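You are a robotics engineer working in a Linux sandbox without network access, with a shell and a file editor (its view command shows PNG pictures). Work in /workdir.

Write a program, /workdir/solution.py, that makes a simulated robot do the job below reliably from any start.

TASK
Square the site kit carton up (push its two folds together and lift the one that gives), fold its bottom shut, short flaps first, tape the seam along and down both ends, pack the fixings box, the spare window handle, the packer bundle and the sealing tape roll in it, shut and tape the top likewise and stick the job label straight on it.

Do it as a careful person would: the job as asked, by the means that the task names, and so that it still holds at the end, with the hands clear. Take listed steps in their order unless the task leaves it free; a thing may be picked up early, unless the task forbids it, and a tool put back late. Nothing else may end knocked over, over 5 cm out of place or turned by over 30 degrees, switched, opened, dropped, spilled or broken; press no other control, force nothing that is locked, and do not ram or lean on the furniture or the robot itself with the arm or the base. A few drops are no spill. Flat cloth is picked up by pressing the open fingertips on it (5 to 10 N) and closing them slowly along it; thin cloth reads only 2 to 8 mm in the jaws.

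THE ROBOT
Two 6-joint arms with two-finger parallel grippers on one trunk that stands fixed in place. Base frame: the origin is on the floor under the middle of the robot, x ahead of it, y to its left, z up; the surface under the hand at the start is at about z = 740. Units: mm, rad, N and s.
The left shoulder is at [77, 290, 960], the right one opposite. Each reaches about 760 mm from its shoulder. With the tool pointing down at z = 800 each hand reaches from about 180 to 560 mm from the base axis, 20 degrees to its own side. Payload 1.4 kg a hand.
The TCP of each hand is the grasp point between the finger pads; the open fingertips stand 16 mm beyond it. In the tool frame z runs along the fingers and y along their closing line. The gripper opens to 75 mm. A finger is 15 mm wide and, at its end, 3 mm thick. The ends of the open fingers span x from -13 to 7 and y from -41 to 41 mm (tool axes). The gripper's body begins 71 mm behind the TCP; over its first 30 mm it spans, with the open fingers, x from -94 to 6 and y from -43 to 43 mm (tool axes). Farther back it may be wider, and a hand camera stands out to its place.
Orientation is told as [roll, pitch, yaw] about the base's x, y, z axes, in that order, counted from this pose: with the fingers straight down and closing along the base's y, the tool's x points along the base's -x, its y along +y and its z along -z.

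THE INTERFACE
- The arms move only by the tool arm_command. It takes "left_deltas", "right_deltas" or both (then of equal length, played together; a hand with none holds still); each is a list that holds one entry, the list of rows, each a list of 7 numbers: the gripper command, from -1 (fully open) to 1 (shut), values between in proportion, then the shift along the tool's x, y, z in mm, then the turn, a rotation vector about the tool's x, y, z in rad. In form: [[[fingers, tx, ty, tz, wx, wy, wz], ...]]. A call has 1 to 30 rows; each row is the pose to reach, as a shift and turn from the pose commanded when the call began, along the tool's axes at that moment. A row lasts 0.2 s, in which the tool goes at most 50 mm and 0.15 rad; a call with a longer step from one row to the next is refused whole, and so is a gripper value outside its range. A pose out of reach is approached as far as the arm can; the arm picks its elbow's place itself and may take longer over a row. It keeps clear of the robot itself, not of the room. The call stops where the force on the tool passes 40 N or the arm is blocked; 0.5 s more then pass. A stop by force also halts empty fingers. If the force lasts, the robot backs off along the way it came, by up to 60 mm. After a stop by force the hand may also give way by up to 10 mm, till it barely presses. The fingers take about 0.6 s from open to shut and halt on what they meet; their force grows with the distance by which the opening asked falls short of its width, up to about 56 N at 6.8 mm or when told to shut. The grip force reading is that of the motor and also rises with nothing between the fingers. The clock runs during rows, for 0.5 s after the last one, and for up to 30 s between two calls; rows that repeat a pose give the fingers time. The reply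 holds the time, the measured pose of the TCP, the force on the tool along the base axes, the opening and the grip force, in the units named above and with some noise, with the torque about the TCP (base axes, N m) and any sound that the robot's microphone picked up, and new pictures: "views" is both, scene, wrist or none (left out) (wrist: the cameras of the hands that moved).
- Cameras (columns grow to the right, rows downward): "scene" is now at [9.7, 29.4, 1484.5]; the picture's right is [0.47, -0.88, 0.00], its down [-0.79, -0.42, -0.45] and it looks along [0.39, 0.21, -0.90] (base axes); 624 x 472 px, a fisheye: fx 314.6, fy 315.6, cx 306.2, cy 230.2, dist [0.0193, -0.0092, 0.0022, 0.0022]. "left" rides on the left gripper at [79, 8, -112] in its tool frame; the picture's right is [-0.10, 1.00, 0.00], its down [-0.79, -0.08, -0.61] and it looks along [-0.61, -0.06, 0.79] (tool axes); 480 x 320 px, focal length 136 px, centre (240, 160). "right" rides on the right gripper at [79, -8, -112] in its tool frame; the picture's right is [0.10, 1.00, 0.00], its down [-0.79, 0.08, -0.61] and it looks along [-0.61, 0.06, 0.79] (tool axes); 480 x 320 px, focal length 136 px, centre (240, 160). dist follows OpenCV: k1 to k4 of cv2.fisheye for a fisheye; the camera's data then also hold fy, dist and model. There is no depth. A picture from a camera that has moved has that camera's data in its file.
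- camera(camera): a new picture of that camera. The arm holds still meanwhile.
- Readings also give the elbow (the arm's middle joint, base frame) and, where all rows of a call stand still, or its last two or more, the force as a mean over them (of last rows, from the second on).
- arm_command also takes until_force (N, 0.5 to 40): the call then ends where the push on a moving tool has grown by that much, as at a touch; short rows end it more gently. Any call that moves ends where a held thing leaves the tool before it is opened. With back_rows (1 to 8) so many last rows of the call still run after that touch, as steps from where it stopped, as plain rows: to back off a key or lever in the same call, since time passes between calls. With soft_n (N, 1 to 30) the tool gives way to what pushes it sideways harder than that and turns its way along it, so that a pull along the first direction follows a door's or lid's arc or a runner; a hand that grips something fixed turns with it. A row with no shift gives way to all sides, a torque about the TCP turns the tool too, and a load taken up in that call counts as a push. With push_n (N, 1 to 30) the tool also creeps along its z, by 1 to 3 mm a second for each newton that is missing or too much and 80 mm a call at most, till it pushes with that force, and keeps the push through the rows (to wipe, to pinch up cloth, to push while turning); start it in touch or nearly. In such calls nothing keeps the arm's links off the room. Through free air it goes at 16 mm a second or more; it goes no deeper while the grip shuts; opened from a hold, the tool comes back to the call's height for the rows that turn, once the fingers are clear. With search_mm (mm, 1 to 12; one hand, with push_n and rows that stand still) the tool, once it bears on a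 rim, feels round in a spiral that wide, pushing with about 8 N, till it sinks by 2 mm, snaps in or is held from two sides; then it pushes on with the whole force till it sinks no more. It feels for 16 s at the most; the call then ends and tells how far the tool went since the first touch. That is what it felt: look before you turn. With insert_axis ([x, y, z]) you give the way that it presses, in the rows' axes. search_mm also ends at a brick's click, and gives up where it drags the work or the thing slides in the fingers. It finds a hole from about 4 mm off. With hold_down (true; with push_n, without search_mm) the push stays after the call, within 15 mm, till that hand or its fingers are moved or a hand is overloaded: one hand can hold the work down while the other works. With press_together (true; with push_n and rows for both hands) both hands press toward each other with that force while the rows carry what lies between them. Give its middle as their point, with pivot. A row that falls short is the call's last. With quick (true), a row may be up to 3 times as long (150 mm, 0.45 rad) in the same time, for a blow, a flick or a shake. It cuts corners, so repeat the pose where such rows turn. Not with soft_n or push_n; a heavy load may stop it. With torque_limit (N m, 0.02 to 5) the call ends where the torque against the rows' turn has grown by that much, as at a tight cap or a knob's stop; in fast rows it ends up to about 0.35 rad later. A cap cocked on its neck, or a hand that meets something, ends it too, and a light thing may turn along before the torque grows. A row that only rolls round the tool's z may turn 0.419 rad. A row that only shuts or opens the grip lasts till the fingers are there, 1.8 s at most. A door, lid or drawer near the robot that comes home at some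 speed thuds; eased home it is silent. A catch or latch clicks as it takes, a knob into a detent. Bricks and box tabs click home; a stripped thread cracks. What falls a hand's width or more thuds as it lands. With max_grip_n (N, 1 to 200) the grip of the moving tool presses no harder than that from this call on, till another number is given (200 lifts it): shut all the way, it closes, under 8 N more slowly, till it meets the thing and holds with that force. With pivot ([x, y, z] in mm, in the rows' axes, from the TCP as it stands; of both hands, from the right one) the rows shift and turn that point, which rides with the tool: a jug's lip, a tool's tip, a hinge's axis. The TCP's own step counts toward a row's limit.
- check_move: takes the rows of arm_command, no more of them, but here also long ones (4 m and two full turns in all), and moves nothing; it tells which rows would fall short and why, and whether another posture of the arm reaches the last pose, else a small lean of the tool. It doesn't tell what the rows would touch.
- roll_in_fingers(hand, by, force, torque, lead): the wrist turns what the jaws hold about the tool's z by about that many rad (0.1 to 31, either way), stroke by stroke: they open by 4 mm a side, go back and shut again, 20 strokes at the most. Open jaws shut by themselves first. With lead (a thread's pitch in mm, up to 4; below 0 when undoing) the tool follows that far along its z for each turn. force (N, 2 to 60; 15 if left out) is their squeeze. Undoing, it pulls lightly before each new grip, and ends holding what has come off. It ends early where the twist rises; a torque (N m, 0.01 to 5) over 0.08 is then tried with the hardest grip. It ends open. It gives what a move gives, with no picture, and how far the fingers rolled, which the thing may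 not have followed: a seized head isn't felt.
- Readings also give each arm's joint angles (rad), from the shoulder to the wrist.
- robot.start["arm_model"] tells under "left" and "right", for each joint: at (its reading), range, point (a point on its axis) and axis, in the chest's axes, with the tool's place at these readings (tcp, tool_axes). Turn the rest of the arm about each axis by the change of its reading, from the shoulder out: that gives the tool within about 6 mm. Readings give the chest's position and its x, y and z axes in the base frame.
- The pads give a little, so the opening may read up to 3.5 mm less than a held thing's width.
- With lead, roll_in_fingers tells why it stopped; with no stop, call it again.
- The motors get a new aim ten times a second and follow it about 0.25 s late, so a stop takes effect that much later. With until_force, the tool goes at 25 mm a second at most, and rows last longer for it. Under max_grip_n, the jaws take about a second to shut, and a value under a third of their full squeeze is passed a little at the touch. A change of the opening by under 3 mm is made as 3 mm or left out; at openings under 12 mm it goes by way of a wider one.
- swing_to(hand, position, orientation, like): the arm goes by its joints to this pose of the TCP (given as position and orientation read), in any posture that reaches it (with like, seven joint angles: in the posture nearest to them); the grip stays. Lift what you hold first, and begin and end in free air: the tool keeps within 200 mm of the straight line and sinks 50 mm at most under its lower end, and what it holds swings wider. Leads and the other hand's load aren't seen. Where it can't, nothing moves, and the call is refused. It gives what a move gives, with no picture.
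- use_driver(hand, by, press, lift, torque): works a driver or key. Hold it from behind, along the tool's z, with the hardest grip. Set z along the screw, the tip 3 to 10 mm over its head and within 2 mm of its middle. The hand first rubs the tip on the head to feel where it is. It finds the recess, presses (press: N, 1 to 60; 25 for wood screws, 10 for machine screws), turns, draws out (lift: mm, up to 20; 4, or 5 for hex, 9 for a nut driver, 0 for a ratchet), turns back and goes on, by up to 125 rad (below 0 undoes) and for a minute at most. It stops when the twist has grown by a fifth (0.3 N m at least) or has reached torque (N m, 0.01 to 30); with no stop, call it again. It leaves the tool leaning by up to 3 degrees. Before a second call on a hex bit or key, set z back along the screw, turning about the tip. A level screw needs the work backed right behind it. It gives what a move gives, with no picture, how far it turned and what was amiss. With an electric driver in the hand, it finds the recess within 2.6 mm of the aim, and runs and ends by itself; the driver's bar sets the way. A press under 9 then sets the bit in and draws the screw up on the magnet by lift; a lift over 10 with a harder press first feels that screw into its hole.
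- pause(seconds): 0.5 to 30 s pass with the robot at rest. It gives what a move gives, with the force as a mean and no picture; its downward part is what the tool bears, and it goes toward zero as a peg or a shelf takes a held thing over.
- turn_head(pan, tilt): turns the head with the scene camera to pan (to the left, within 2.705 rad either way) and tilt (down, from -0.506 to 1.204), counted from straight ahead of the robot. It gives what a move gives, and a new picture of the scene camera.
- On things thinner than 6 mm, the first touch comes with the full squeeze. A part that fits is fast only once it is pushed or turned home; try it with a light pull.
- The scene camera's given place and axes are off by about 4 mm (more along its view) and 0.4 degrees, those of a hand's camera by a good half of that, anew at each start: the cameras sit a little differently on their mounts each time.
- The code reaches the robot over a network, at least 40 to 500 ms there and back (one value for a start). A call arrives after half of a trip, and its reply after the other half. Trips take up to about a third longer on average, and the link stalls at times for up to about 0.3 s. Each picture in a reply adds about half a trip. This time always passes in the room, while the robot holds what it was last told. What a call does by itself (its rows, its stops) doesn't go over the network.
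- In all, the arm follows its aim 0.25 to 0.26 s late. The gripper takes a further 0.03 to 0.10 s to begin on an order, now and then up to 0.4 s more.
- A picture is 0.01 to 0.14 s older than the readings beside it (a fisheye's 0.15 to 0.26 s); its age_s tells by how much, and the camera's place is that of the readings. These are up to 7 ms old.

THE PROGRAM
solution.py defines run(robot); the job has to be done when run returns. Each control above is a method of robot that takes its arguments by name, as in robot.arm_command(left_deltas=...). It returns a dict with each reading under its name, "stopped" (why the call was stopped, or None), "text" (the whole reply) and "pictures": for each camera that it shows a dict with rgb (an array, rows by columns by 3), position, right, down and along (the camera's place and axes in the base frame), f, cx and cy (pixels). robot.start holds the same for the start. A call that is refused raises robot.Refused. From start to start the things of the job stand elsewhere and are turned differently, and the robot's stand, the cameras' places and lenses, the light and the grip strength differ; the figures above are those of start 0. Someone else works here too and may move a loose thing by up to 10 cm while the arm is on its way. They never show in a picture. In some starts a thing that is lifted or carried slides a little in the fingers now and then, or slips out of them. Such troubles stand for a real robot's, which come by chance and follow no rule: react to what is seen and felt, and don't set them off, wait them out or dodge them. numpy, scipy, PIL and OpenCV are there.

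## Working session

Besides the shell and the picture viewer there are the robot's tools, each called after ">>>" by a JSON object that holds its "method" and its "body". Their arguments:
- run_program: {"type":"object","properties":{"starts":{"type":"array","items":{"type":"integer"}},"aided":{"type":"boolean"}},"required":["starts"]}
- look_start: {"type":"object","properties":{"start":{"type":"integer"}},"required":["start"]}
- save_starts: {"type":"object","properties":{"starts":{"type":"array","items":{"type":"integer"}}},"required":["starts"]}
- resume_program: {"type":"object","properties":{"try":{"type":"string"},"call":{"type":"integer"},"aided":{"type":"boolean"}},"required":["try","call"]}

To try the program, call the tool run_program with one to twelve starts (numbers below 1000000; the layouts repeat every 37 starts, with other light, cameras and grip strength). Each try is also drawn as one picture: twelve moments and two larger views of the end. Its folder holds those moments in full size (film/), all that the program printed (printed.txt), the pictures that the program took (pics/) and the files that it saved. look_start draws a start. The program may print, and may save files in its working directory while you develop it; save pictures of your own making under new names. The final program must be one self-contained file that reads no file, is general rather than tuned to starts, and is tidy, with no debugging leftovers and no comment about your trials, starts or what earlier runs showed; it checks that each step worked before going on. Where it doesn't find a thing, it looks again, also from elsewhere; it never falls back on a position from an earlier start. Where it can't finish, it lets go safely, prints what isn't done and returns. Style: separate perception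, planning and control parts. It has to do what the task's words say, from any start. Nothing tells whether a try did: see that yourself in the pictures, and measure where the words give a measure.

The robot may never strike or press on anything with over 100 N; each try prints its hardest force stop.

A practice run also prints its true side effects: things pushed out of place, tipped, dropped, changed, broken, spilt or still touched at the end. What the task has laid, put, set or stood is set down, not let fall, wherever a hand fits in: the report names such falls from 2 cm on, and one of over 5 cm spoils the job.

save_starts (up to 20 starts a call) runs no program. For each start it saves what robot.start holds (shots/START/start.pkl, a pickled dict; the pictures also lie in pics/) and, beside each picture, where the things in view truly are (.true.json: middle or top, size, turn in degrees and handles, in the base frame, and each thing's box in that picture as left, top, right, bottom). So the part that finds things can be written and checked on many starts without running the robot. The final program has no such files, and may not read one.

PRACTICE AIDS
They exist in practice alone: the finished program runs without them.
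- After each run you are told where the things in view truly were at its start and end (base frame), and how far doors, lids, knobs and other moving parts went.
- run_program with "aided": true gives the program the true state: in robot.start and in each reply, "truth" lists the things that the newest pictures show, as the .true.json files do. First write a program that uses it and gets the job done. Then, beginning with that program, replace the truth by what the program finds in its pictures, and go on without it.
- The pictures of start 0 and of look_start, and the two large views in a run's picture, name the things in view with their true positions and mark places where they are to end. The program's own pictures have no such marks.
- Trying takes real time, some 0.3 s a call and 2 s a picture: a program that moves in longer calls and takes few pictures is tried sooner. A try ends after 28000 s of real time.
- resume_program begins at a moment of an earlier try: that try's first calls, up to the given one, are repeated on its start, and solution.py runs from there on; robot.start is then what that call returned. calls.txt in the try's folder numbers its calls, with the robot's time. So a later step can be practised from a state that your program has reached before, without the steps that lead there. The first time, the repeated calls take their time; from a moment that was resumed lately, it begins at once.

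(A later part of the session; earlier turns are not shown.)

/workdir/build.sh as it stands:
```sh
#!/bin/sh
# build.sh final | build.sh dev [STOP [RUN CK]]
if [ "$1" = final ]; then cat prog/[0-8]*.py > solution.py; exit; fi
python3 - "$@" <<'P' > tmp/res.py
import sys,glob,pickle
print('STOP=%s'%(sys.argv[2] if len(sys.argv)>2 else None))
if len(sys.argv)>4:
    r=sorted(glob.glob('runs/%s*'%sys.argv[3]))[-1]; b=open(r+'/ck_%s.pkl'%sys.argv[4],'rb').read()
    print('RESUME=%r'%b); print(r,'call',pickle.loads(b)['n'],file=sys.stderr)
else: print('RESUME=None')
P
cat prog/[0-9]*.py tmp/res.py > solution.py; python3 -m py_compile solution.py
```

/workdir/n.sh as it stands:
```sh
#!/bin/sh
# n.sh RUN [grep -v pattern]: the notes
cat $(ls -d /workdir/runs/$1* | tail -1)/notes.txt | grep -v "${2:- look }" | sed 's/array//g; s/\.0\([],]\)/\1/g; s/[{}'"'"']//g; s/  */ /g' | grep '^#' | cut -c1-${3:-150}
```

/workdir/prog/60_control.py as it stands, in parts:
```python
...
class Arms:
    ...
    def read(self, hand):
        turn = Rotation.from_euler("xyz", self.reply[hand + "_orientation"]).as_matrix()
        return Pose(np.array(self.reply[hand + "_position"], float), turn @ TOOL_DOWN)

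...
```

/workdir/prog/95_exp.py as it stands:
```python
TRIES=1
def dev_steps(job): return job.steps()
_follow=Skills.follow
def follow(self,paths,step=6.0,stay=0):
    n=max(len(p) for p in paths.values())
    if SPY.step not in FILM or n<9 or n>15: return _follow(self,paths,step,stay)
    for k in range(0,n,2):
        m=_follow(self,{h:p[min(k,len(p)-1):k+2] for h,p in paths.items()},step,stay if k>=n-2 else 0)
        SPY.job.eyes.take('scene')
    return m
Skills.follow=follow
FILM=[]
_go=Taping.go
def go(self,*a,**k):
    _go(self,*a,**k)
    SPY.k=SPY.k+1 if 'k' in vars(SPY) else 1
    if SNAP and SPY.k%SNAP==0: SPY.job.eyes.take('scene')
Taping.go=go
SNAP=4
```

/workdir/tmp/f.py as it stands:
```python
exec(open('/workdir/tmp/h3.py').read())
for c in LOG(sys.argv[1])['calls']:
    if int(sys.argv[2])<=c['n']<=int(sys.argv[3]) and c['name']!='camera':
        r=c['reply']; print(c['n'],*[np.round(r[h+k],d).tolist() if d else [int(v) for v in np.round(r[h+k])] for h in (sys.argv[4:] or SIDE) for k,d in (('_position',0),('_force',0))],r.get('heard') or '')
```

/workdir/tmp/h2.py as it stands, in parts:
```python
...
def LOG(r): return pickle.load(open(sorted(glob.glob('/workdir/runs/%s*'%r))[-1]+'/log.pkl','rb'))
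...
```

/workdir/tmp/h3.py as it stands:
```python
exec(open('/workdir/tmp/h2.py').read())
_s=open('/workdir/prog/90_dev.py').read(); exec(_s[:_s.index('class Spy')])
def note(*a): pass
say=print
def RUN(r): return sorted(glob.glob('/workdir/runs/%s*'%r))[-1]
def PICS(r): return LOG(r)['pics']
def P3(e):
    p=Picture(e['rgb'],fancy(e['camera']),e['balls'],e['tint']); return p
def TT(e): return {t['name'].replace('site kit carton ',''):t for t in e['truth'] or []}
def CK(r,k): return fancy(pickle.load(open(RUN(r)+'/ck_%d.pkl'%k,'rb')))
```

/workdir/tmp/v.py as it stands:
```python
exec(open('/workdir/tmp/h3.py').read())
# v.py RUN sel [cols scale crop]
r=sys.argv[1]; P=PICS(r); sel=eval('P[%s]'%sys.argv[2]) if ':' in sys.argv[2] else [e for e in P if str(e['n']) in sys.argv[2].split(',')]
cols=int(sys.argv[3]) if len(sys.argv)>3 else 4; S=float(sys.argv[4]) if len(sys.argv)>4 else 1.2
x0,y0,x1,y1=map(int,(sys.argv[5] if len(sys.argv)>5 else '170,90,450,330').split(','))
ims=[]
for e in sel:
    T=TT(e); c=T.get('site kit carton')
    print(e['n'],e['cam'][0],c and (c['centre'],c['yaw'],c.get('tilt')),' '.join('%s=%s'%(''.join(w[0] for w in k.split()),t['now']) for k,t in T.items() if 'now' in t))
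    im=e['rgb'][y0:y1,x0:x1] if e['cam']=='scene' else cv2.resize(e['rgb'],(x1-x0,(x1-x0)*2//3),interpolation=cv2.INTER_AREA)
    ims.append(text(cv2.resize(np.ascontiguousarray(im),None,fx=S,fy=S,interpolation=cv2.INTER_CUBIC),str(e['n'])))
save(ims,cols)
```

```bash
cd /workdir; ./n.sh 065 | grep -v "Trace\|follow" | awk -F'[# ]' '$2>185' | sed 's/tape //; s/\. /,/g; s/\.\]/]/g' | cut -c1-100; python3 tmp/v.py 065 -18: 6 1.0 | cut -c1-120 | sed 's/ [a-z]tf=[^ ]*//g; s/ [lr][wb]f*=[^ ]*//g' | grep ' s '
```

```text
#188 confirm carton None [ 0,0.1 -0.1] [85,85,24.2 22.6] 0.69 103
#189 bend 22.37 [2.5 2.5] [-3,-0.2]
#190 bend 33.64 [2.1 2.5] [-1.3 3.6]
#191 bend 44.91 [1.9 3,] [0.9 3.9]
#192 bend 56.18 [2,3.5] [4.9 5.9]
#193 bend 56.18 [2.7 4.4] [3.4 4.6]
#194 bend 67.46 [3.2 5,] [6.8 3.9]
#195 bend 67.46 [4.2 5.6] [2.3 2.6]
#196 bend 78.73 [4.5 6,] [7,1.6]
#197 bend 78.73 [5.5 6.2] [3.3 0.5]
#198 bend 90.00 [6,6.3] [ 4.1 -1.2]
#200 == 5 fold the bottom long flaps cpu 3.85 clock 549.70
#203 find carton 0 [422.1 -0.3 -20.1] [88,88,52.5 52.9] 1.00 0.67 119
#203 find carton 130 [422.1 -0.3 -20.1] [88,88,52.5 52.9] 0.8809355 0.67 119
#203 find gun 0 [ 500.7 -460.6 3.3] [] 1.00 0.81 113
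#206 confirm gun right [-0.6 -0.4 0.8] [] 0.92 75
#210 grip gun 21.70 [-0.1 -0.4 0.9]
#219 set gun 21.70 [-2.9 0.7 2,]
#224 find carton 0 [422,-0.1 -20.1] [88,88,52,52.7] 1.00 0.66 119
#224 find carton 130 [422,-0.1 -20.1] [88,88,52,52.7] 0.88484085 0.66 119
#224 find gun 0 [ 483.6 -547,45,] [] 1.00 0.72 110
#225 find carton 0 [421.7 -0.2 -20.1] [88,88,51.6 52.6] 1.00 0.67 119
#225 find carton 130 [421.7 -0.2 -20.1] [88,88,51.6 52.6] 0.8847777 0.67 119
#228 confirm gun right [3.3 4.1 1.5] [] 0.84 150
#234 grip gun 21.70 [ 1.5 -1.2 -1.1]
#239 confirm carton None [ 1.3 -0.1 -0.1] [88,88,51.6 52.6] 0.69 89
#245 [ 80,-132.5 -40,85,] [0,0,0] miss [-0.2 1,-1.3] F [-0,-0.7 -0.3] 
#252 felt [0,1,0] 0.20
#253 [ 80,-127.5 -40,85,] [0,0,0] miss [ 3.7 1.5 -7.1] F [-0.2 -0.6 -0.2] 
#254 [ 80,-127.5 30,85,] [0,0,0] miss [ 0.3 0.4 -1.6] F [-0.2 -0.3 -1,] 
#257 [85,0,20,85] [0,0,0] miss [-1.5 -1,1.1] F [-0.1 0.3 -1.1] 
#264 felt [-0,-0,-1] 2.38
#265 [85,0,15,85] [0,0,0] miss [-2.6 -1.2 -7.4] F [-0.3 -1.8 -0,] 
#266 [150.5 0,15,85,] [0,0,0] miss [-4,-0.2 10.3] F [-0.1 -0.4 -1.7] 
#269 [150.5 0,-60,88,] [0,0,0] miss [-0.1 -0.4 0.5] F [-0.1 0.4 -1.7] 
#278 felt [-1,-0,-0] 4.32
#279 [125.5 0,-60,88,] [-2,-0,-0] miss [-1.4 0.5 5.2] F [-2.3 -0.4 -0.6] 
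#281 [125.5 0,-60,88,] [-4.5 -0,-0,] miss [-4.5 0.4 5.1] F [-4.5 0.1 -0.9] rip
#282 [125.5 0,-60,88,] [-7,-0,-0] miss [-8.1 0.7 3.3] F [-6.7 0.2 -1.2] rip
#283 [125.5 0,-50,88,] [-7,-0,-0] miss [-9.4 0.1 -5.3] F [-6.8 -0.8 -0.5] rip
#284 [125.5 0,-40,88,] [-7,-0,-0] miss [-9.4 -1.9 -4.2] F [-6.8 -0.3 -0.7] 
#286 [125.5 0,-32,88,] [-7,-0,-0] miss [-9,-1.8 -1.3] F [-6.8 0.1 -1.1] rip
#287 [125.5 0,-25,88,] [-7,-0,-0] miss [-9,-1.7 -0.9] F [-6.8 0.2 -1.3] 
#288 [125.5 0,-20,88,] [-7,-0,-0] miss [-12.5 1.4 6.7] F [-6.3 1,-2.8] rip
#289 [125.5 0,-20,88,] [-3,-0,-0] miss [-8.2 4.2 6.3] F [-2.4 0.9 -3.5] 
#291 [125.5 0,-20,88,] [-0,-0,-0] miss [0.9 2.3 1.7] F [-0.1 0.2 -1.6] 
#292 [129.5 0,4,86,] [0,0,0] miss [ -4.3 -2.5 -18.2] F [ 0.1 -1,-0.7] 
#295 [105.5 0,4,85,] [0,0,0] miss [-0,-0.1 -0.6] F [-0.1 -0.5 -0.5] 
#296 [105.5 0,0,85,] [-0,-0,-2] miss [-1.6 -1,-1,] F [-0,-0.2 -2.8] 
#298 [105.5 0,0,85,] [-0,-0,-4.5] miss [-1.6 -1.6 -2.3] F [-0,-0.2 -5.1] 
#299 [105.5 0,0,85,] [-0,-0,-7] miss [-1.8 -2.8 -4.1] F [-0.1 -0.3 -7,] 
#300 [93.5 0,0,84,] [-0,-0,-7] miss [ 5.7 -1.5 -6.1] F [-0.2 0.3 -7.7] 
#301 [77.5 0,0,83.8] [-0,-0,-7] miss [ 6.8 -1.4 -6,] F [-0.6 0,-6.9] rip
#307 [55.5 0,0,77.1] [-0,-0,-7] miss [-4.3 -0.8 -6.1] F [-0.4 -0,-6.6] rip
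#308 [30.5 0,0,69.4] [-0,-0,-7] miss [-5.1 -0.2 -6.4] F [-0.1 -0.1 -6.7] rip, rip
#309 [ 5.5 0,0,61.7] [-0,-0,-7] miss [-3.7 -0.6 -6.9] F [-0.1 -0.4 -6.6] rip
#310 [-19.5 0,0,53.9] [-0,-0,-7] miss [-3.7 -1.2 -7.1] F [ 0.6 0.7 -7.3] rip, rip
#312 [-44.5 0,0,46.2] [-0,-0,-7] miss [-0.1 -0.3 -7.2] F [-0.8 -0.8 -5.5] rip
#313 [-69.5 0,0,43,] [-0,-0,-7] miss [-3.6 -1.7 -7.2] F [ 0.4 0.3 -6.1] rip
#314 [-86.5 0,0,43,] [-0,-0,-7] miss [ 2.3 -2.7 -7.3] F [-0.1 0.1 -6.2] rip
#315 [-97.5 0,0,43,] [-0,-0,-7] miss [ 2,-0.6 -7.3] F [ 0,0.2 -6.9] rip
#317 [-103.5 0,0,43,] [-0,-0,-7] miss [ 3.1 -1.1 -6.9] F [-0.6 -0.3 -6.5] 
#318 [-103.5 0,0,43,] [-0,-0,-3] miss [0.1 5,1.7] F [-0.5 -0.1 -3,] 
#319 [-103.5 0,0,43,] [-0,-0,-0] miss [-1.2 7.7 4.8] F [-0.4 -0.4 -0.5] 
#320 [-136.5 0,2,43,] [0,0,0] miss [-1.7 2.2 0.3] F [-0.7 -1.1 -0.3] 
#324 [-145.5 0,-20,43,] [0,0,0] miss [-1.3 1.2 -0.9] F [ 0.1 -0.3 -1,] 
#332 felt [1,0,0] 5.17
#333 [-125.5 0,-21,43,] [1.5 0,0,] miss [-1.1 -2.7 1.1] F [ 1.7 -0.3 -0.8] 
#334 [-125.5 0,-21,43,] [3,0,0] miss [ 0.6 -3.5 1,] F [ 3.2 -0.1 -0.8] 
#335 [-125.5 0,-21,43,] [5,0,0] miss [ 2.4 -4.3 1.2] F [ 5.7 0.7 -1.5] rip
#337 [-125.5 0,-21,43,] [7,0,0] miss [11.8 -8.8 1,] F [ 6.6 0.4 -1.2] 
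#338 [-125.5 0,-30,43,] [7,0,0] miss [12,-3.4 3,] F [ 7.2 1.4 -1.9] 
#339 [-125.5 0,-40,43,] [7,0,0] miss [11.6 0,5.3] F [ 7.5 1.8 -2.5] rip
#340 [-125.5 0,-50,43,] [7,0,0] miss [11.4 0.7 2.7] F [ 7.9 2.2 -3,] 
#342 [-125.5 0,-60,43,] [7,0,0] miss [11.2 1.3 -0.1] F [ 7.7 1.9 -2.8] rip
#343 [-125.5 0,-60,48,] [5,0,0] miss [10.8 4.6 -5.7] F [ 6.1 1.9 -4.4] 
#344 [-125.5 0,-60,53,] [5,0,0] miss [ 9.7 4,-5.5] F [ 4.9 0.3 -3,] snap
#345 [-125.5 0,-60,53,] [2,0,0] miss [ 8,0.7 -3.6] F [ 1.4 -0.4 -1.7] 
#347 [-125.5 0,-60,53,] [0,0,0] miss [ 1.3 1.2 -4.7] F [ 0.7 0.7 -2.5] 
#348 [-155.5 0,-50,50,] [0,0,0] miss [-3.7 -0.1 -2,] F [-0.3 -1.8 0.3] 
#349 [-155.5 -70,-50,50,] [0,0,0] miss [-1.9 7,7,] F [ 0.3 -0.5 -1.9] 
#360 set gun 21.70 [-4.3 1.3 -2.2]
#364 find carton 0 [430.6 -4.8 -17.2] [90,90,90,90] 1.00 0.77 84
#364 find carton 0 [429,-4.3 -17.2] [88,88,51.6 52.6] 1.00 0.55 119
#364 find carton 130 [432.3 -5.1 -17.2] [90,90,90,90] 0.8754536 0.70 84
#364 find carton 130 [429.4 -4.7 -17,] [88,88,51.6 52.6] 0.8571676 0.57 118
#364 == 6 the bottom cpu 4.75 clock 857.70
#364 ended after 6 the bottom
224 s ([385.0, -73.0, 864.0], -21.0, 90) 
225 s ([385.0, -73.0, 864.0], -21.0, 90) 
239 s ([385.0, -73.0, 864.0], -21.0, 90) bbf=47.9 fbf=52.0
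258 s ([385.0, -73.0, 864.0], -21.0, 90) bbf=86.5 fbf=90.3
280 s ([385.0, -74.0, 864.0], -21.0, 90) bbf=86.8 fbf=90.3
285 s ([385.0, -74.0, 864.0], -21.0, 90) bbf=86.8 fbf=90.3
290 s ([385.0, -74.0, 864.0], -21.0, 90) bbf=86.8 fbf=90.3
297 s ([385.0, -74.0, 864.0], -21.0, 90) bbf=87.0 fbf=90.3
302 s ([384.0, -75.0, 864.0], -21.0, 90) bbf=89.8 fbf=90.3
311 s ([384.0, -75.0, 864.0], -21.0, 90) bbf=89.9 fbf=90.3
316 s ([384.0, -75.0, 864.0], -21.0, 90) bbf=90.0 fbf=90.3
321 s ([384.0, -75.0, 864.0], -21.0, 90) bbf=90.0 fbf=90.3
336 s ([384.0, -75.0, 864.0], -21.0, 90) bbf=90.0 fbf=90.2
341 s ([396.0, -79.0, 864.0], -18.0, 90) bbf=90.0 fbf=90.2
346 s ([396.0, -79.0, 864.0], -18.0, 90) bbf=90.0 fbf=90.2
364 s ([396.0, -80.0, 864.0], -18.0, 90) 
```

View /workdir/tmp/m.png

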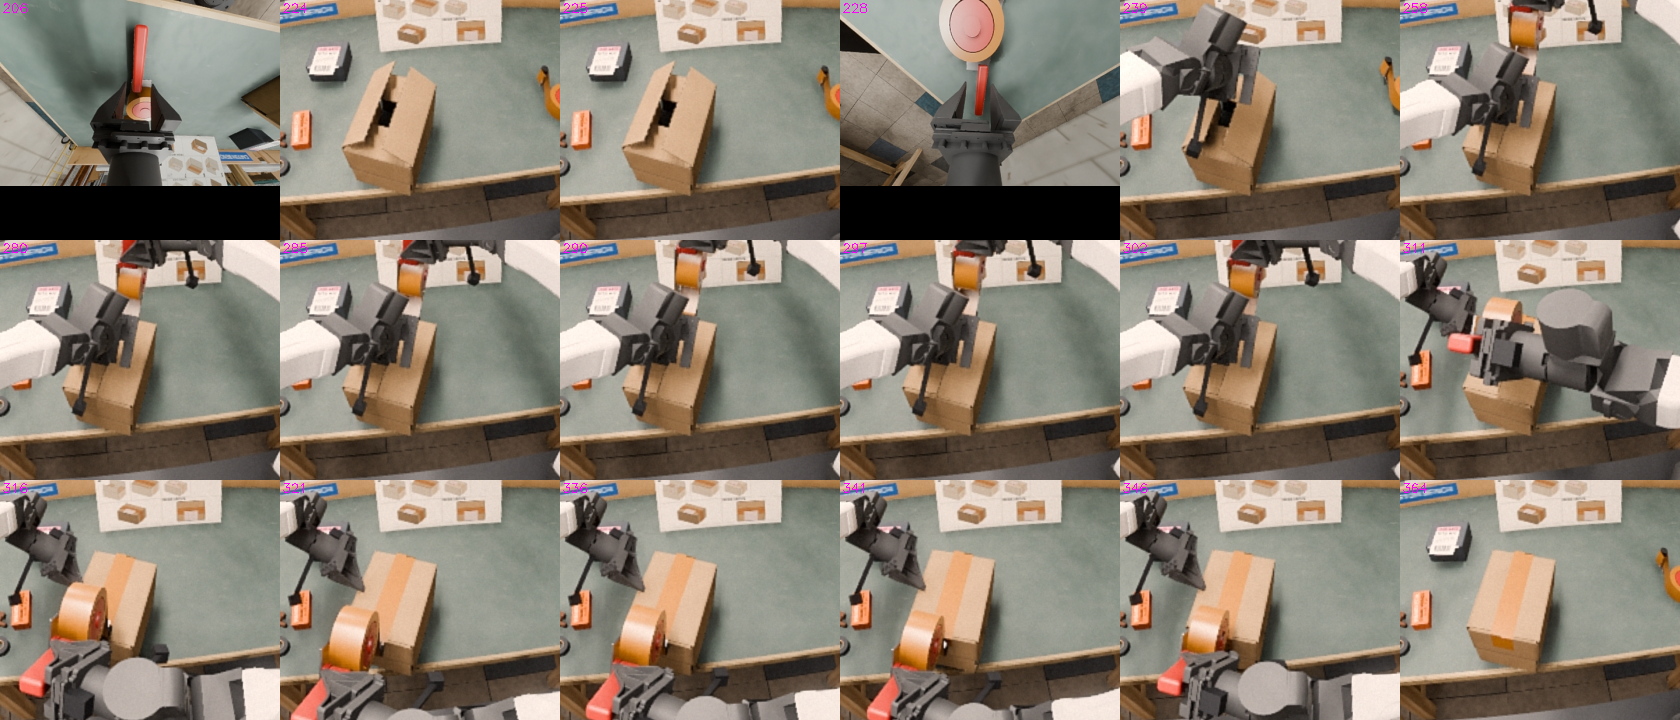

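```bash
cd /workdir; python3 tmp/v.py 065 364 1 5 225,150,345,300 >/dev/null; sed -i "s/^FILM=.*/FILM=['turn it upright']/; s/n<9 or n>15/n<7 or n>15/" prog/95_exp.py; ./build.sh dev 11 065 6
```

```text
runs/065_start3 call 364
```

View /workdir/tmp/m.png

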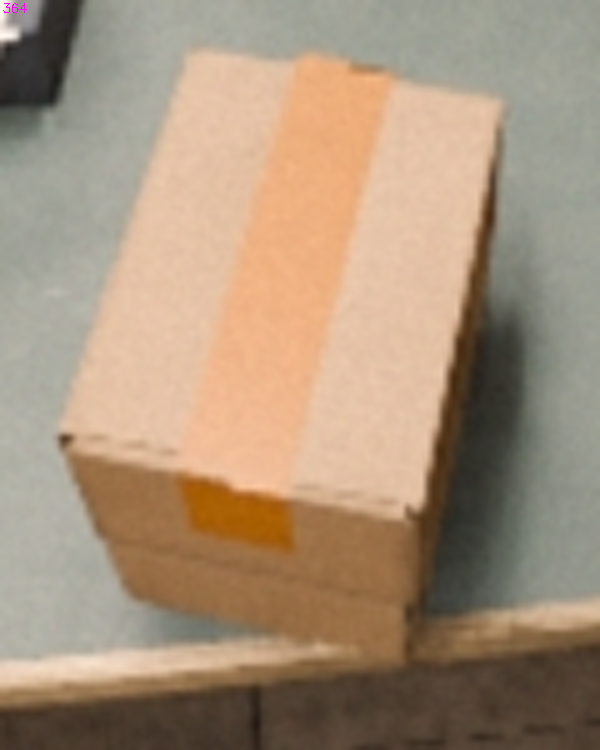

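>>> {"method": "resume_program", "body": {"try": "065_start3", "call": 364, "aided": true}}

```text
start 3: the program ran to its end; ended at 873 s after 4 calls; force stops 0; side effects: none; picture: runs/066_start3/film.png
truly, at the start (base frame, mm): fixings box middle [391.0, 160.0, 756.0], turned 27.0 degrees; site kit carton inside top [413.0, -34.0, 818.0], turned -91.0 degrees; spare window handle middle [500.0, 365.0, 749.0], turned 68.0 degrees; packer bundle middle [597.0, 163.0, 752.0], turned 154.0 degrees; sealing tape roll middle [398.0, 319.0, 750.0], turned -102.0 degrees; job label middle [707.0, 185.0, 815.0], turned -100.0 degrees; site kit carton front bottom flap middle [369.0, -33.0, 742.0], turned to 0.0 degrees (shut 90.0, open 0.0); site kit carton left bottom flap middle [373.0, 2.0, 748.0], turned to 0.0 degrees (shut 90.0, open 0.0); site kit carton back bottom flap middle [367.0, -183.0, 751.0], turned to 0.0 degrees (shut 90.0, open 0.0); site kit carton left wall middle [456.0, 1.0, 748.0], turned to 2.0 degrees (shut 90.0, open 0.0); site kit carton back wall middle [453.0, -184.0, 751.0], turned to 178.0 degrees (shut 90.0, open 0.0); site kit carton front top flap middle [541.0, -35.0, 742.0], turned to 0.0 degrees (shut 90.0, open 0.0); site kit carton left top flap middle [538.0, 0.0, 748.0], turned to 0.0 degrees (shut 90.0, open 0.0); site kit carton back top flap middle [540.0, -185.0, 751.0], turned to 0.0 degrees (shut 90.0, open 0.0)
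truly, at the end (base frame, mm): site kit carton middle [396.0, -80.0, 864.0], turned -18.0 degrees; fixings box middle [503.0, 258.0, 756.0], turned 2.0 degrees; site kit carton inside top [419.0, -7.0, 906.0], turned -18.0 degrees; spare window handle middle [500.0, 365.0, 749.0], turned 68.0 degrees; packer bundle middle [372.0, 398.0, 752.0], turned -171.0 degrees; sealing tape roll middle [398.0, 319.0, 750.0], turned -102.0 degrees; job label middle [707.0, 185.0, 815.0], turned -100.0 degrees; site kit carton front top flap middle [396.0, -79.0, 778.0], turned to 2.0 degrees (shut 90.0, open 0.0); site kit carton back top flap middle [448.0, 64.0, 778.0], turned to 0.2 degrees (shut 90.0, open 0.0); site kit carton front bottom flap middle [408.0, -44.0, 912.0], turned to 90.2 degrees (shut 90.0, open 0.0); site kit carton left wall middle [315.0, 26.0, 864.0], turned to 87.8 degrees (shut 90.0, open 0.0); site kit carton left bottom flap middle [351.0, 13.0, 908.0], turned to 89.9 degrees (shut 90.0, open 0.0); site kit carton back bottom flap middle [436.0, 28.0, 912.0], turned to 90.0 degrees (shut 90.0, open 0.0); site kit carton left top flap middle [316.0, 26.0, 782.0], turned to 0.1 degrees (shut 90.0, open 0.0); label feeder middle [732.0, 181.0, 777.0], turned -100.0 degrees
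truly, parts that move: site kit carton front bottom flap turns from 90 (shut) to 0 (open) degrees: 0 at the start, -2.8 to 90.3 on the way, 90.2 at the end; site kit carton left bottom flap turns from 90 (shut) to 0 (open) degrees: 0 at the start, 0 to 90 on the way, 89.9 at the end; site kit carton back bottom flap turns from 90 (shut) to 0 (open) degrees: 0 at the start, -5.1 to 90 on the way, 90 at the end; site kit carton left wall turns from 90 (shut) to 0 (open) degrees: 2 at the start, 2 to 90.1 on the way, 87.8 at the end; site kit carton back wall turns from 90 (shut) to 0 (open) degrees: 178 at the start, 89.9 to 178 on the way, 92.2 at the end; site kit carton front top flap turns from 90 (shut) to 0 (open) degrees: 0 at the start, 0 to 2 on the way, 2 at the end; site kit carton left top flap turns from 90 (shut) to 0 (open) degrees: 0 at the start, 0 to 0.1 on the way, 0.1 at the end; site kit carton back top flap turns from 90 (shut) to 0 (open) degrees: 0 at the start, -0.5 to 2 on the way, 0.2 at the end
#368 TROUBLE right hand out of reach, approached as far as the arm can: row 25 (row 25: the arm would meet the robot's body; short by 10.0 mm and 0.035 rad)
#368 FAILED in 7 turn it upright Trouble("right hand out of reach, approached as far as the arm can: row 25 (row 25: the arm would meet the robot's body; short by 10.0 mm and 0.035 rad)")
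  File "solution.py", line 1748, in play
```

```bash
cd /workdir; ./n.sh 066 | grep shift; python3 tmp/f.py 066 365 368; python3 - <<'E'
exec(open('/workdir/tmp/h3.py').read())
c=LOG('066')['calls'][-1]; print(c['stack']); r=c['reply']; print(r['right_joint angles'],r['right_elbow'],r['right_orientation'],r['left_joint angles'])
E
sed -n '/^def arm_balls/,$p' prog/20_arm.py; grep -n -B1 -A8 "TRUNK =\|^def resting\|^LIMITS" prog/20_arm.py; grep -rh "robot's body" runs/*/printed.txt runs/*/calls.txt 2>/dev/null | sort | uniq | head -5
```

```text
#365 shift 0.65 [435 0 -12] (60, left: 15, right: 30)
366 [122, 589, 1012] [0, 1, -1] [117, -589, 1013] [0, -2, 1] 
367 [380, 133, 862] [2, 1, 0] [117, -589, 1013] [-1, -1, 1] 
368 [380, 133, 862] [1, 0, 0] [320, -92, 864] [0, 0, 1] 
['play:1741', 'move:1761', 'travel:1819', 'approach:2243', 'shift:2283', 'turn:2364', 'turn_upright:2371', 'attempt:2511']
[0.745, 0.04, 0.0, 2.958, -1.042, 1.84, 0.508] [81.9, -279.1, 1224.0] [0.786, -1.032, -0.405] [0.113, 0.431, 0.0, 2.765, -1.353, 0.677, 0.002]
def arm_balls(hand, q, on_tool):
    """Balls that fill the arm, after those that ride on its tool."""
    pose, (_, root, elbow, flexor, wrist, _), axes = chain(hand, q)
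    back, link = SIDE[hand] * axes[4], unit(wrist - flexor)
    offset = cross(unit(flexor - elbow), axes[1])
    balls = [(*wrist + back * d - link * e, r)
             for d, e, r in ((35, 0, 32), (60, 0, 31), (60, 35, 28), (35, 60, 30), (0, 74, 40))]
    balls += [(*elbow + (flexor - elbow) * t + offset * 30 * (1 - t), r)
              for t, r in zip(np.linspace(0, 0.85, 7), (58, 52, 42, 36, 34, 34, 34))]
    balls += [(*root + (elbow - root) * t, r)
              for t, r in zip(np.linspace(0.2, 0.85, 5), (45, 42, 42, 45, 52))]
    return np.vstack([carried_by(pose, on_tool), balls])


BASE = Pose(np.zeros(3), np.eye(3))
TRUNK = [block(BASE, (-80, -420, 860), (160, 420, 895)),
         block(BASE, (-80, -38, 890), (-4, 38, 1550))]
6-OTHER = {"left": "right", "right": "left"}
7:LIMITS = np.array([[-2.583, 3.019], [-1.536, 2.059], [0.45, 3.054],
8-                   [-1.536, 1.536], [0.035, 3.107], [-2.059, 2.059]])
9-STIFFNESS = np.array([80.0, 80.0, 80.0, 10.0, 10.0, 10.0])  # N m per rad
10-UPPER_ARM, FOREARM, ELBOW_OFFSET, WRIST_LINK = 264.0, 245.0, 60.0, 74.0
11-WRIST_TO_TCP = np.array([44.0, 0.0, 166.3])
12-FINGERTIP = np.array([-3.0, 0.0, 16.0])
13-WIDE_OPEN = 75.0
14-FRICTION = np.array([10.0, 22.0, 20.0, 18.0, 14.0, 10.0])  # the joints' dead bands, in mrad
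15-
--
69-
70:def resting(hand):
71-    return Pose(np.array([130.0, 570.0 * SIDE[hand], 1010.0]), about_z(75 * SIDE[hand]) @ TOOL_DOWN)
72-
73-
74-def forward(hand, q):
75-    return chain(hand, q)[0]
76-
77-
78-def joint_margin(q):
--
147-BASE = Pose(np.zeros(3), np.eye(3))
148:TRUNK = [block(BASE, (-80, -420, 860), (160, 420, 895)),
149-         block(BASE, (-80, -38, 890), (-4, 38, 1550))]
#368 FAILED in 7 turn it upright Trouble("right hand out of reach, approached as far as the arm can: row 25 (row 25: the arm would meet the robot's body; short by 10.0 mm and 0.035 rad)")
#368 TROUBLE right hand out of reach, approached as far as the arm can: row 25 (row 25: the arm would meet the robot's body; short by 10.0 mm and 0.035 rad)
```

View /workdir/runs/066_start3/film.png

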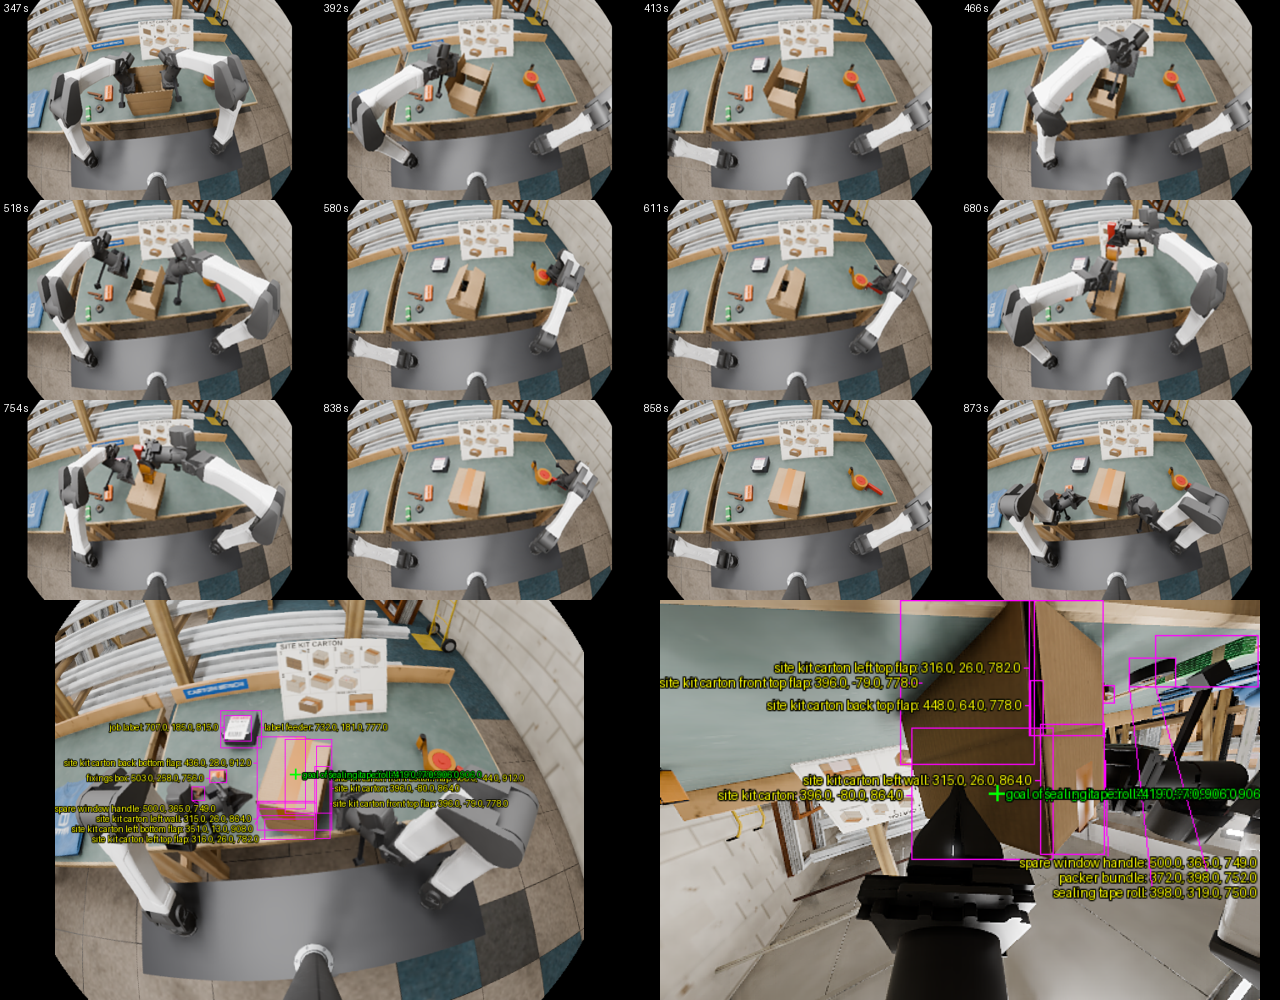

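```bash
cd /workdir && wc -l prog/*.py && cat prog/20_arm.py && cat prog/90_dev.py prog/95_exp.py
```

```text
    34 prog/00_head.py
   154 prog/10_geometry.py
   149 prog/20_arm.py
   151 prog/30_things.py
   369 prog/40_camera.py
   295 prog/45_moves.py
   519 prog/50_plan.py
   215 prog/60_control.py
   245 prog/65_skills.py
   385 prog/70_job.py
    59 prog/90_dev.py
    19 prog/95_exp.py
  2594 total
# --------------------------------------------------------------------------------------
# Model of the robot
# --------------------------------------------------------------------------------------

SIDE = {"left": 1.0, "right": -1.0}
OTHER = {"left": "right", "right": "left"}
LIMITS = np.array([[-2.583, 3.019], [-1.536, 2.059], [0.45, 3.054],
                   [-1.536, 1.536], [0.035, 3.107], [-2.059, 2.059]])
STIFFNESS = np.array([80.0, 80.0, 80.0, 10.0, 10.0, 10.0])  # N m per rad
UPPER_ARM, FOREARM, ELBOW_OFFSET, WRIST_LINK = 264.0, 245.0, 60.0, 74.0
WRIST_TO_TCP = np.array([44.0, 0.0, 166.3])
FINGERTIP = np.array([-3.0, 0.0, 16.0])
WIDE_OPEN = 75.0
FRICTION = np.array([10.0, 22.0, 20.0, 18.0, 14.0, 10.0])  # the joints' dead bands, in mrad


def shoulder(hand):
    return np.array([60.0, 300.0 * SIDE[hand], 960.0])


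def inverse(hand, pose):
    """Joint angles for a pose; the elbow's angle passes its limit if the pose is too far off."""
    x, z = pose.R[:, 0], pose.R[:, 2]
    wrist = pose.p - pose.R @ WRIST_TO_TCP - shoulder(hand)
    swing = math.atan2(wrist[1], wrist[0])
    out = np.array([math.cos(swing), math.sin(swing), 0.0])
    aside = math.asin(max(-1.0, min(1.0, z[1] * out[0] - z[0] * out[1])))
    pitch = math.atan2(-z[2], z @ out)
    if pitch < -2:
        pitch += 2 * math.pi
    r = math.hypot(wrist[0], wrist[1]) - 20.0 - WRIST_LINK * math.cos(pitch)
    h = wrist[2] + WRIST_LINK * math.sin(pitch)
    a, b = UPPER_ARM, math.hypot(FOREARM, ELBOW_OFFSET)
    d = min(max(math.hypot(r, h), 20.0), a + b - 0.01)
    lift = math.atan2(r, h) - math.acos((a * a + d * d - b * b) / (2 * a * d))
    elbow = (math.pi - math.acos((a * a + b * b - d * d) / (2 * a * b))
             + math.atan2(ELBOW_OFFSET, FOREARM))
    flex = pitch - (lift + elbow - math.pi / 2)
    elbow -= max(0.0, math.hypot(r, h) - d) / 200
    unrolled = -math.sin(pitch) * out - math.cos(pitch) * UP
    roll = math.atan2(cross(unrolled, x) @ z, unrolled @ x)
    s = SIDE[hand]
    return np.array([-s * swing, lift, elbow, flex, math.pi / 2 + s * aside, -s * roll])


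def chain(hand, q):
    """The tool's pose, and a point on and the direction of each joint's axis."""
    s = SIDE[hand]
    out = np.array([math.cos(q[0]), -s * math.sin(q[0]), 0.0])
    across = np.array([-out[1], out[0], 0.0])

    def way(pitch):
        return math.cos(pitch) * out - math.sin(pitch) * UP

    fore = q[1] + q[2] - math.pi / 2
    pitch, aside, roll = fore + q[3], s * (q[4] - math.pi / 2), -s * q[5]
    root = shoulder(hand) + 20.0 * out
    elbow = root + UPPER_ARM * way(q[1] - math.pi / 2)
    flexor = elbow + FOREARM * way(fore) + ELBOW_OFFSET * way(fore - math.pi / 2)
    wrist = flexor + WRIST_LINK * way(pitch)
    z = math.cos(aside) * way(pitch) + math.sin(aside) * across
    unrolled = way(pitch + math.pi / 2)
    x = math.cos(roll) * unrolled + math.sin(roll) * cross(z, unrolled)
    R = np.array([x, cross(z, x), z]).T
    points = np.array([shoulder(hand), root, elbow, flexor, wrist, wrist])
    axes = np.array([-s * UP, across, across, across, -s * unrolled, -s * z])
    return Pose(wrist + R @ WRIST_TO_TCP, R), points, axes


def resting(hand):
    return Pose(np.array([130.0, 570.0 * SIDE[hand], 1010.0]), about_z(75 * SIDE[hand]) @ TOOL_DOWN)


def forward(hand, q):
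    return chain(hand, q)[0]


def joint_margin(q):
    return float(np.minimum(q - LIMITS[:, 0], LIMITS[:, 1] - q).min())


def within_limits(q):
    return np.clip(q, LIMITS[:, 0] + 0.015, LIMITS[:, 1] - 0.015)


def reachable(hand, pose):
    """The pose itself, or a near one that keeps inside the joints' limits."""
    q = inverse(hand, pose)
    return pose if joint_margin(q) > 0.01 else forward(hand, within_limits(q))


def give(hand, q, at):
    """How far each joint gives way, per newton along each axis, when the tool pushes at a point."""
    _, points, axes = chain(hand, q)
    return np.cross(axes, at - points) / 1000 / STIFFNESS[:, None]


class Calibration(namedtuple("Calibration", "joints shift mount")):
    """What has to be added to an arm's joint readings, to its place and to its camera's pose."""

    SPREAD = np.array([0.03] * 6 + [6.0, 5.0, 3.0] + [2.0] * 3 + [0.004] * 3)

    @classmethod
    def of(cls, values):
        return cls(values[:6], values[6:9], Pose(values[9:12], rotation(values[12:])))

    def tool(self, hand, q):
        p, R = forward(hand, q + self.joints)
        return Pose(p + self.shift, R)

    def readings(self, hand, pose):
        return inverse(hand, Pose(pose.p - self.shift, pose.R)) - self.joints


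FINGER_BALLS = np.array([(-3, 1, 11, 5), (-8, 2, 4, 6), (1, 2, 2, 5), (-13, 3, -8, 9), (-2, 3, -9, 8),
                         (-22, 5, -22, 12), (-6, 5, -23, 11), (-42, 8, -38, 15), (-10, 8, -42, 15),
                         (-70, 8, -56, 14)], float)
PALM_BALLS = np.array([(x, y, -80, 22) for x in (-16, -44, -72) for y in (-21, 21)]
                      + [(-44, 0, z, 31) for z in (-115, -140, -165)]
                      + [(90, 0, -120, 16), (62, 0, -118, 7), (38, 0, -116, 7), (14, 0, -114, 9)],
                      float)


def hand_balls(opening):
    finger = FINGER_BALLS + [0, opening / 2, 0, 0]
    return np.vstack([finger, finger * [1, -1, 1, 1], PALM_BALLS])


def carried_by(pose, balls):
    return np.hstack([pose.p + balls[:, :3] @ pose.R.T, balls[:, 3:]])


def arm_balls(hand, q, on_tool):
    """Balls that fill the arm, after those that ride on its tool."""
    pose, (_, root, elbow, flexor, wrist, _), axes = chain(hand, q)
    back, link = SIDE[hand] * axes[4], unit(wrist - flexor)
    offset = cross(unit(flexor - elbow), axes[1])
    balls = [(*wrist + back * d - link * e, r)
             for d, e, r in ((35, 0, 32), (60, 0, 31), (60, 35, 28), (35, 60, 30), (0, 74, 40))]
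    balls += [(*elbow + (flexor - elbow) * t + offset * 30 * (1 - t), r)
              for t, r in zip(np.linspace(0, 0.85, 7), (58, 52, 42, 36, 34, 34, 34))]
    balls += [(*root + (elbow - root) * t, r)
              for t, r in zip(np.linspace(0.2, 0.85, 5), (45, 42, 42, 45, 52))]
    return np.vstack([carried_by(pose, on_tool), balls])


BASE = Pose(np.zeros(3), np.eye(3))
TRUNK = [block(BASE, (-80, -420, 860), (160, 420, 895)),
         block(BASE, (-80, -38, 890), (-4, 38, 1550))]
import pickle, traceback, time
np.set_printoptions(precision=1, suppress=True, linewidth=170)
ALLKINDS={k:v for k,v in list(globals().items()) if isinstance(v,Kind)}
def plain(x):
    if isinstance(x,Kind): return ('#kind',[k for k,v in ALLKINDS.items() if v is x][0])
    if isinstance(x,tuple) and hasattr(x,'_fields'): return ('#nt',type(x).__name__,[plain(v) for v in x])
    if isinstance(x,Camera): return ('#cam',plain(x.pose),x.focal,x.centre,x.distortion)
    if isinstance(x,dict): return {k:plain(v) for k,v in x.items() if k not in ('pictures','robot','arms','eyes','skills','arm_model','text')}
    if isinstance(x,(list,tuple)): return type(x)(plain(v) for v in x)
    return x
def fancy(x):
    if isinstance(x,tuple) and len(x) and isinstance(x[0],str) and x[0][:1]=='#':
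        if x[0]=='#kind': return ALLKINDS[x[1]]
        if x[0]=='#cam': return Camera(fancy(x[1]),*x[2:])
        return globals()[x[1]](*[fancy(v) for v in x[2]])
    if isinstance(x,dict): return {k:fancy(v) for k,v in x.items()}
    if isinstance(x,(list,tuple)): return type(x)(fancy(v) for v in x)
    return x
class Spy:
    def __init__(s,robot): s.r=robot; s.start=robot.start; s.Refused=robot.Refused; s.n=0; s.T={}; s.calls=[]; s.pics=[]; s.notes=[]; s.job=None; s.raw=None
    def __getattr__(s,name):
        def call(**k):
            r=getattr(s.r,name)(**k); s.n+=1; s.raw=r
            for t in r.get('truth') or []: s.T[t['name'].replace('site kit carton ','')]=t
            if 'left_position' in r:
                import sys; f=sys._getframe(1); st=[]
                while f: st.append('%s:%d'%(f.f_code.co_name,f.f_lineno)); f=f.f_back
                s.calls.append(dict(n=s.n,name=name,stack=st[:8],reply=plain({a:b for a,b in r.items() if a!='truth'})))
            return r
        return call
SPY=None
def note(*a):
    SPY.notes.append('#%d '%SPY.n+' '.join('%.2f'%x if isinstance(x,float) else str(x) for x in a))
def say(*a): note(*a); print(SPY.notes[-1])
_take=Eyes.take
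def take(self,name):
    p,g=_take(self,name); j=SPY.job
    SPY.pics.append(dict(n=SPY.n,cam=name,rgb=SPY.raw['pictures'][name]['rgb'],picture=p,given=plain(g),things=plain(j.things),bench=plain(j.bench),truth=SPY.raw.get('truth'),step=SPY.step,q={h:self.arms.joints(h) for h in SIDE},read=plain({h:self.arms.read(h) for h in SIDE}),cal=plain(self.arms.calibration)))
    return p,g
Eyes.take=take
def state(job): return plain(dict(job=vars(job),A=vars(job.arms),E=vars(job.eyes),n=SPY.n,T=SPY.T))
def dump():
    P=[dict(e,picture=None,camera=plain(e['picture'].camera),balls=e['picture'].arms,tint=e['picture'].tint) for e in SPY.pics]
    pickle.dump(dict(pics=P,calls=SPY.calls,notes=SPY.notes),open('log.pkl','wb')); open('notes.txt','w').write('\n'.join(SPY.notes)+'\n')
def run(robot):
    global SPY
    SPY=Spy(robot); job=SPY.job=Job(SPY); at=None; SPY.step=''
    if RESUME:
        d=fancy(pickle.loads(RESUME)); vars(job).update(d['job']); vars(job.arms).update(d['A']); vars(job.eyes).update(d['E']); SPY.n=d['n']; SPY.T=d['T']; at=d['at']
    try:
        for k,(name,step) in enumerate(dev_steps(job)):
            if at is not None and k<=at: continue
            SPY.step=name; t0=time.process_time(); job.attempt(step,TRIES); note('== %d %s'%(k,name),'cpu',time.process_time()-t0,'clock',job.arms.reply['clock'])
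            pickle.dump(dict(state(job),at=k),open('ck_%d.pkl'%k,'wb'))
            if STOP is not None and k>=STOP: break
        say('ended after',k,name)
    except Exception as e:
        say('FAILED in',k,name,repr(e)); note(traceback.format_exc()); print(traceback.format_exc().splitlines()[-3])
    finally: dump()
TRIES=1
def dev_steps(job): return job.steps()
_follow=Skills.follow
def follow(self,paths,step=6.0,stay=0):
    n=max(len(p) for p in paths.values())
    if SPY.step not in FILM or n<7 or n>15: return _follow(self,paths,step,stay)
    for k in range(0,n,2):
        m=_follow(self,{h:p[min(k,len(p)-1):k+2] for h,p in paths.items()},step,stay if k>=n-2 else 0)
        SPY.job.eyes.take('scene')
    return m
Skills.follow=follow
FILM=['turn it upright']
_go=Taping.go
def go(self,*a,**k):
    _go(self,*a,**k)
    SPY.k=SPY.k+1 if 'k' in vars(SPY) else 1
    if SNAP and SPY.k%SNAP==0: SPY.job.eyes.take('scene')
Taping.go=go
SNAP=4
```

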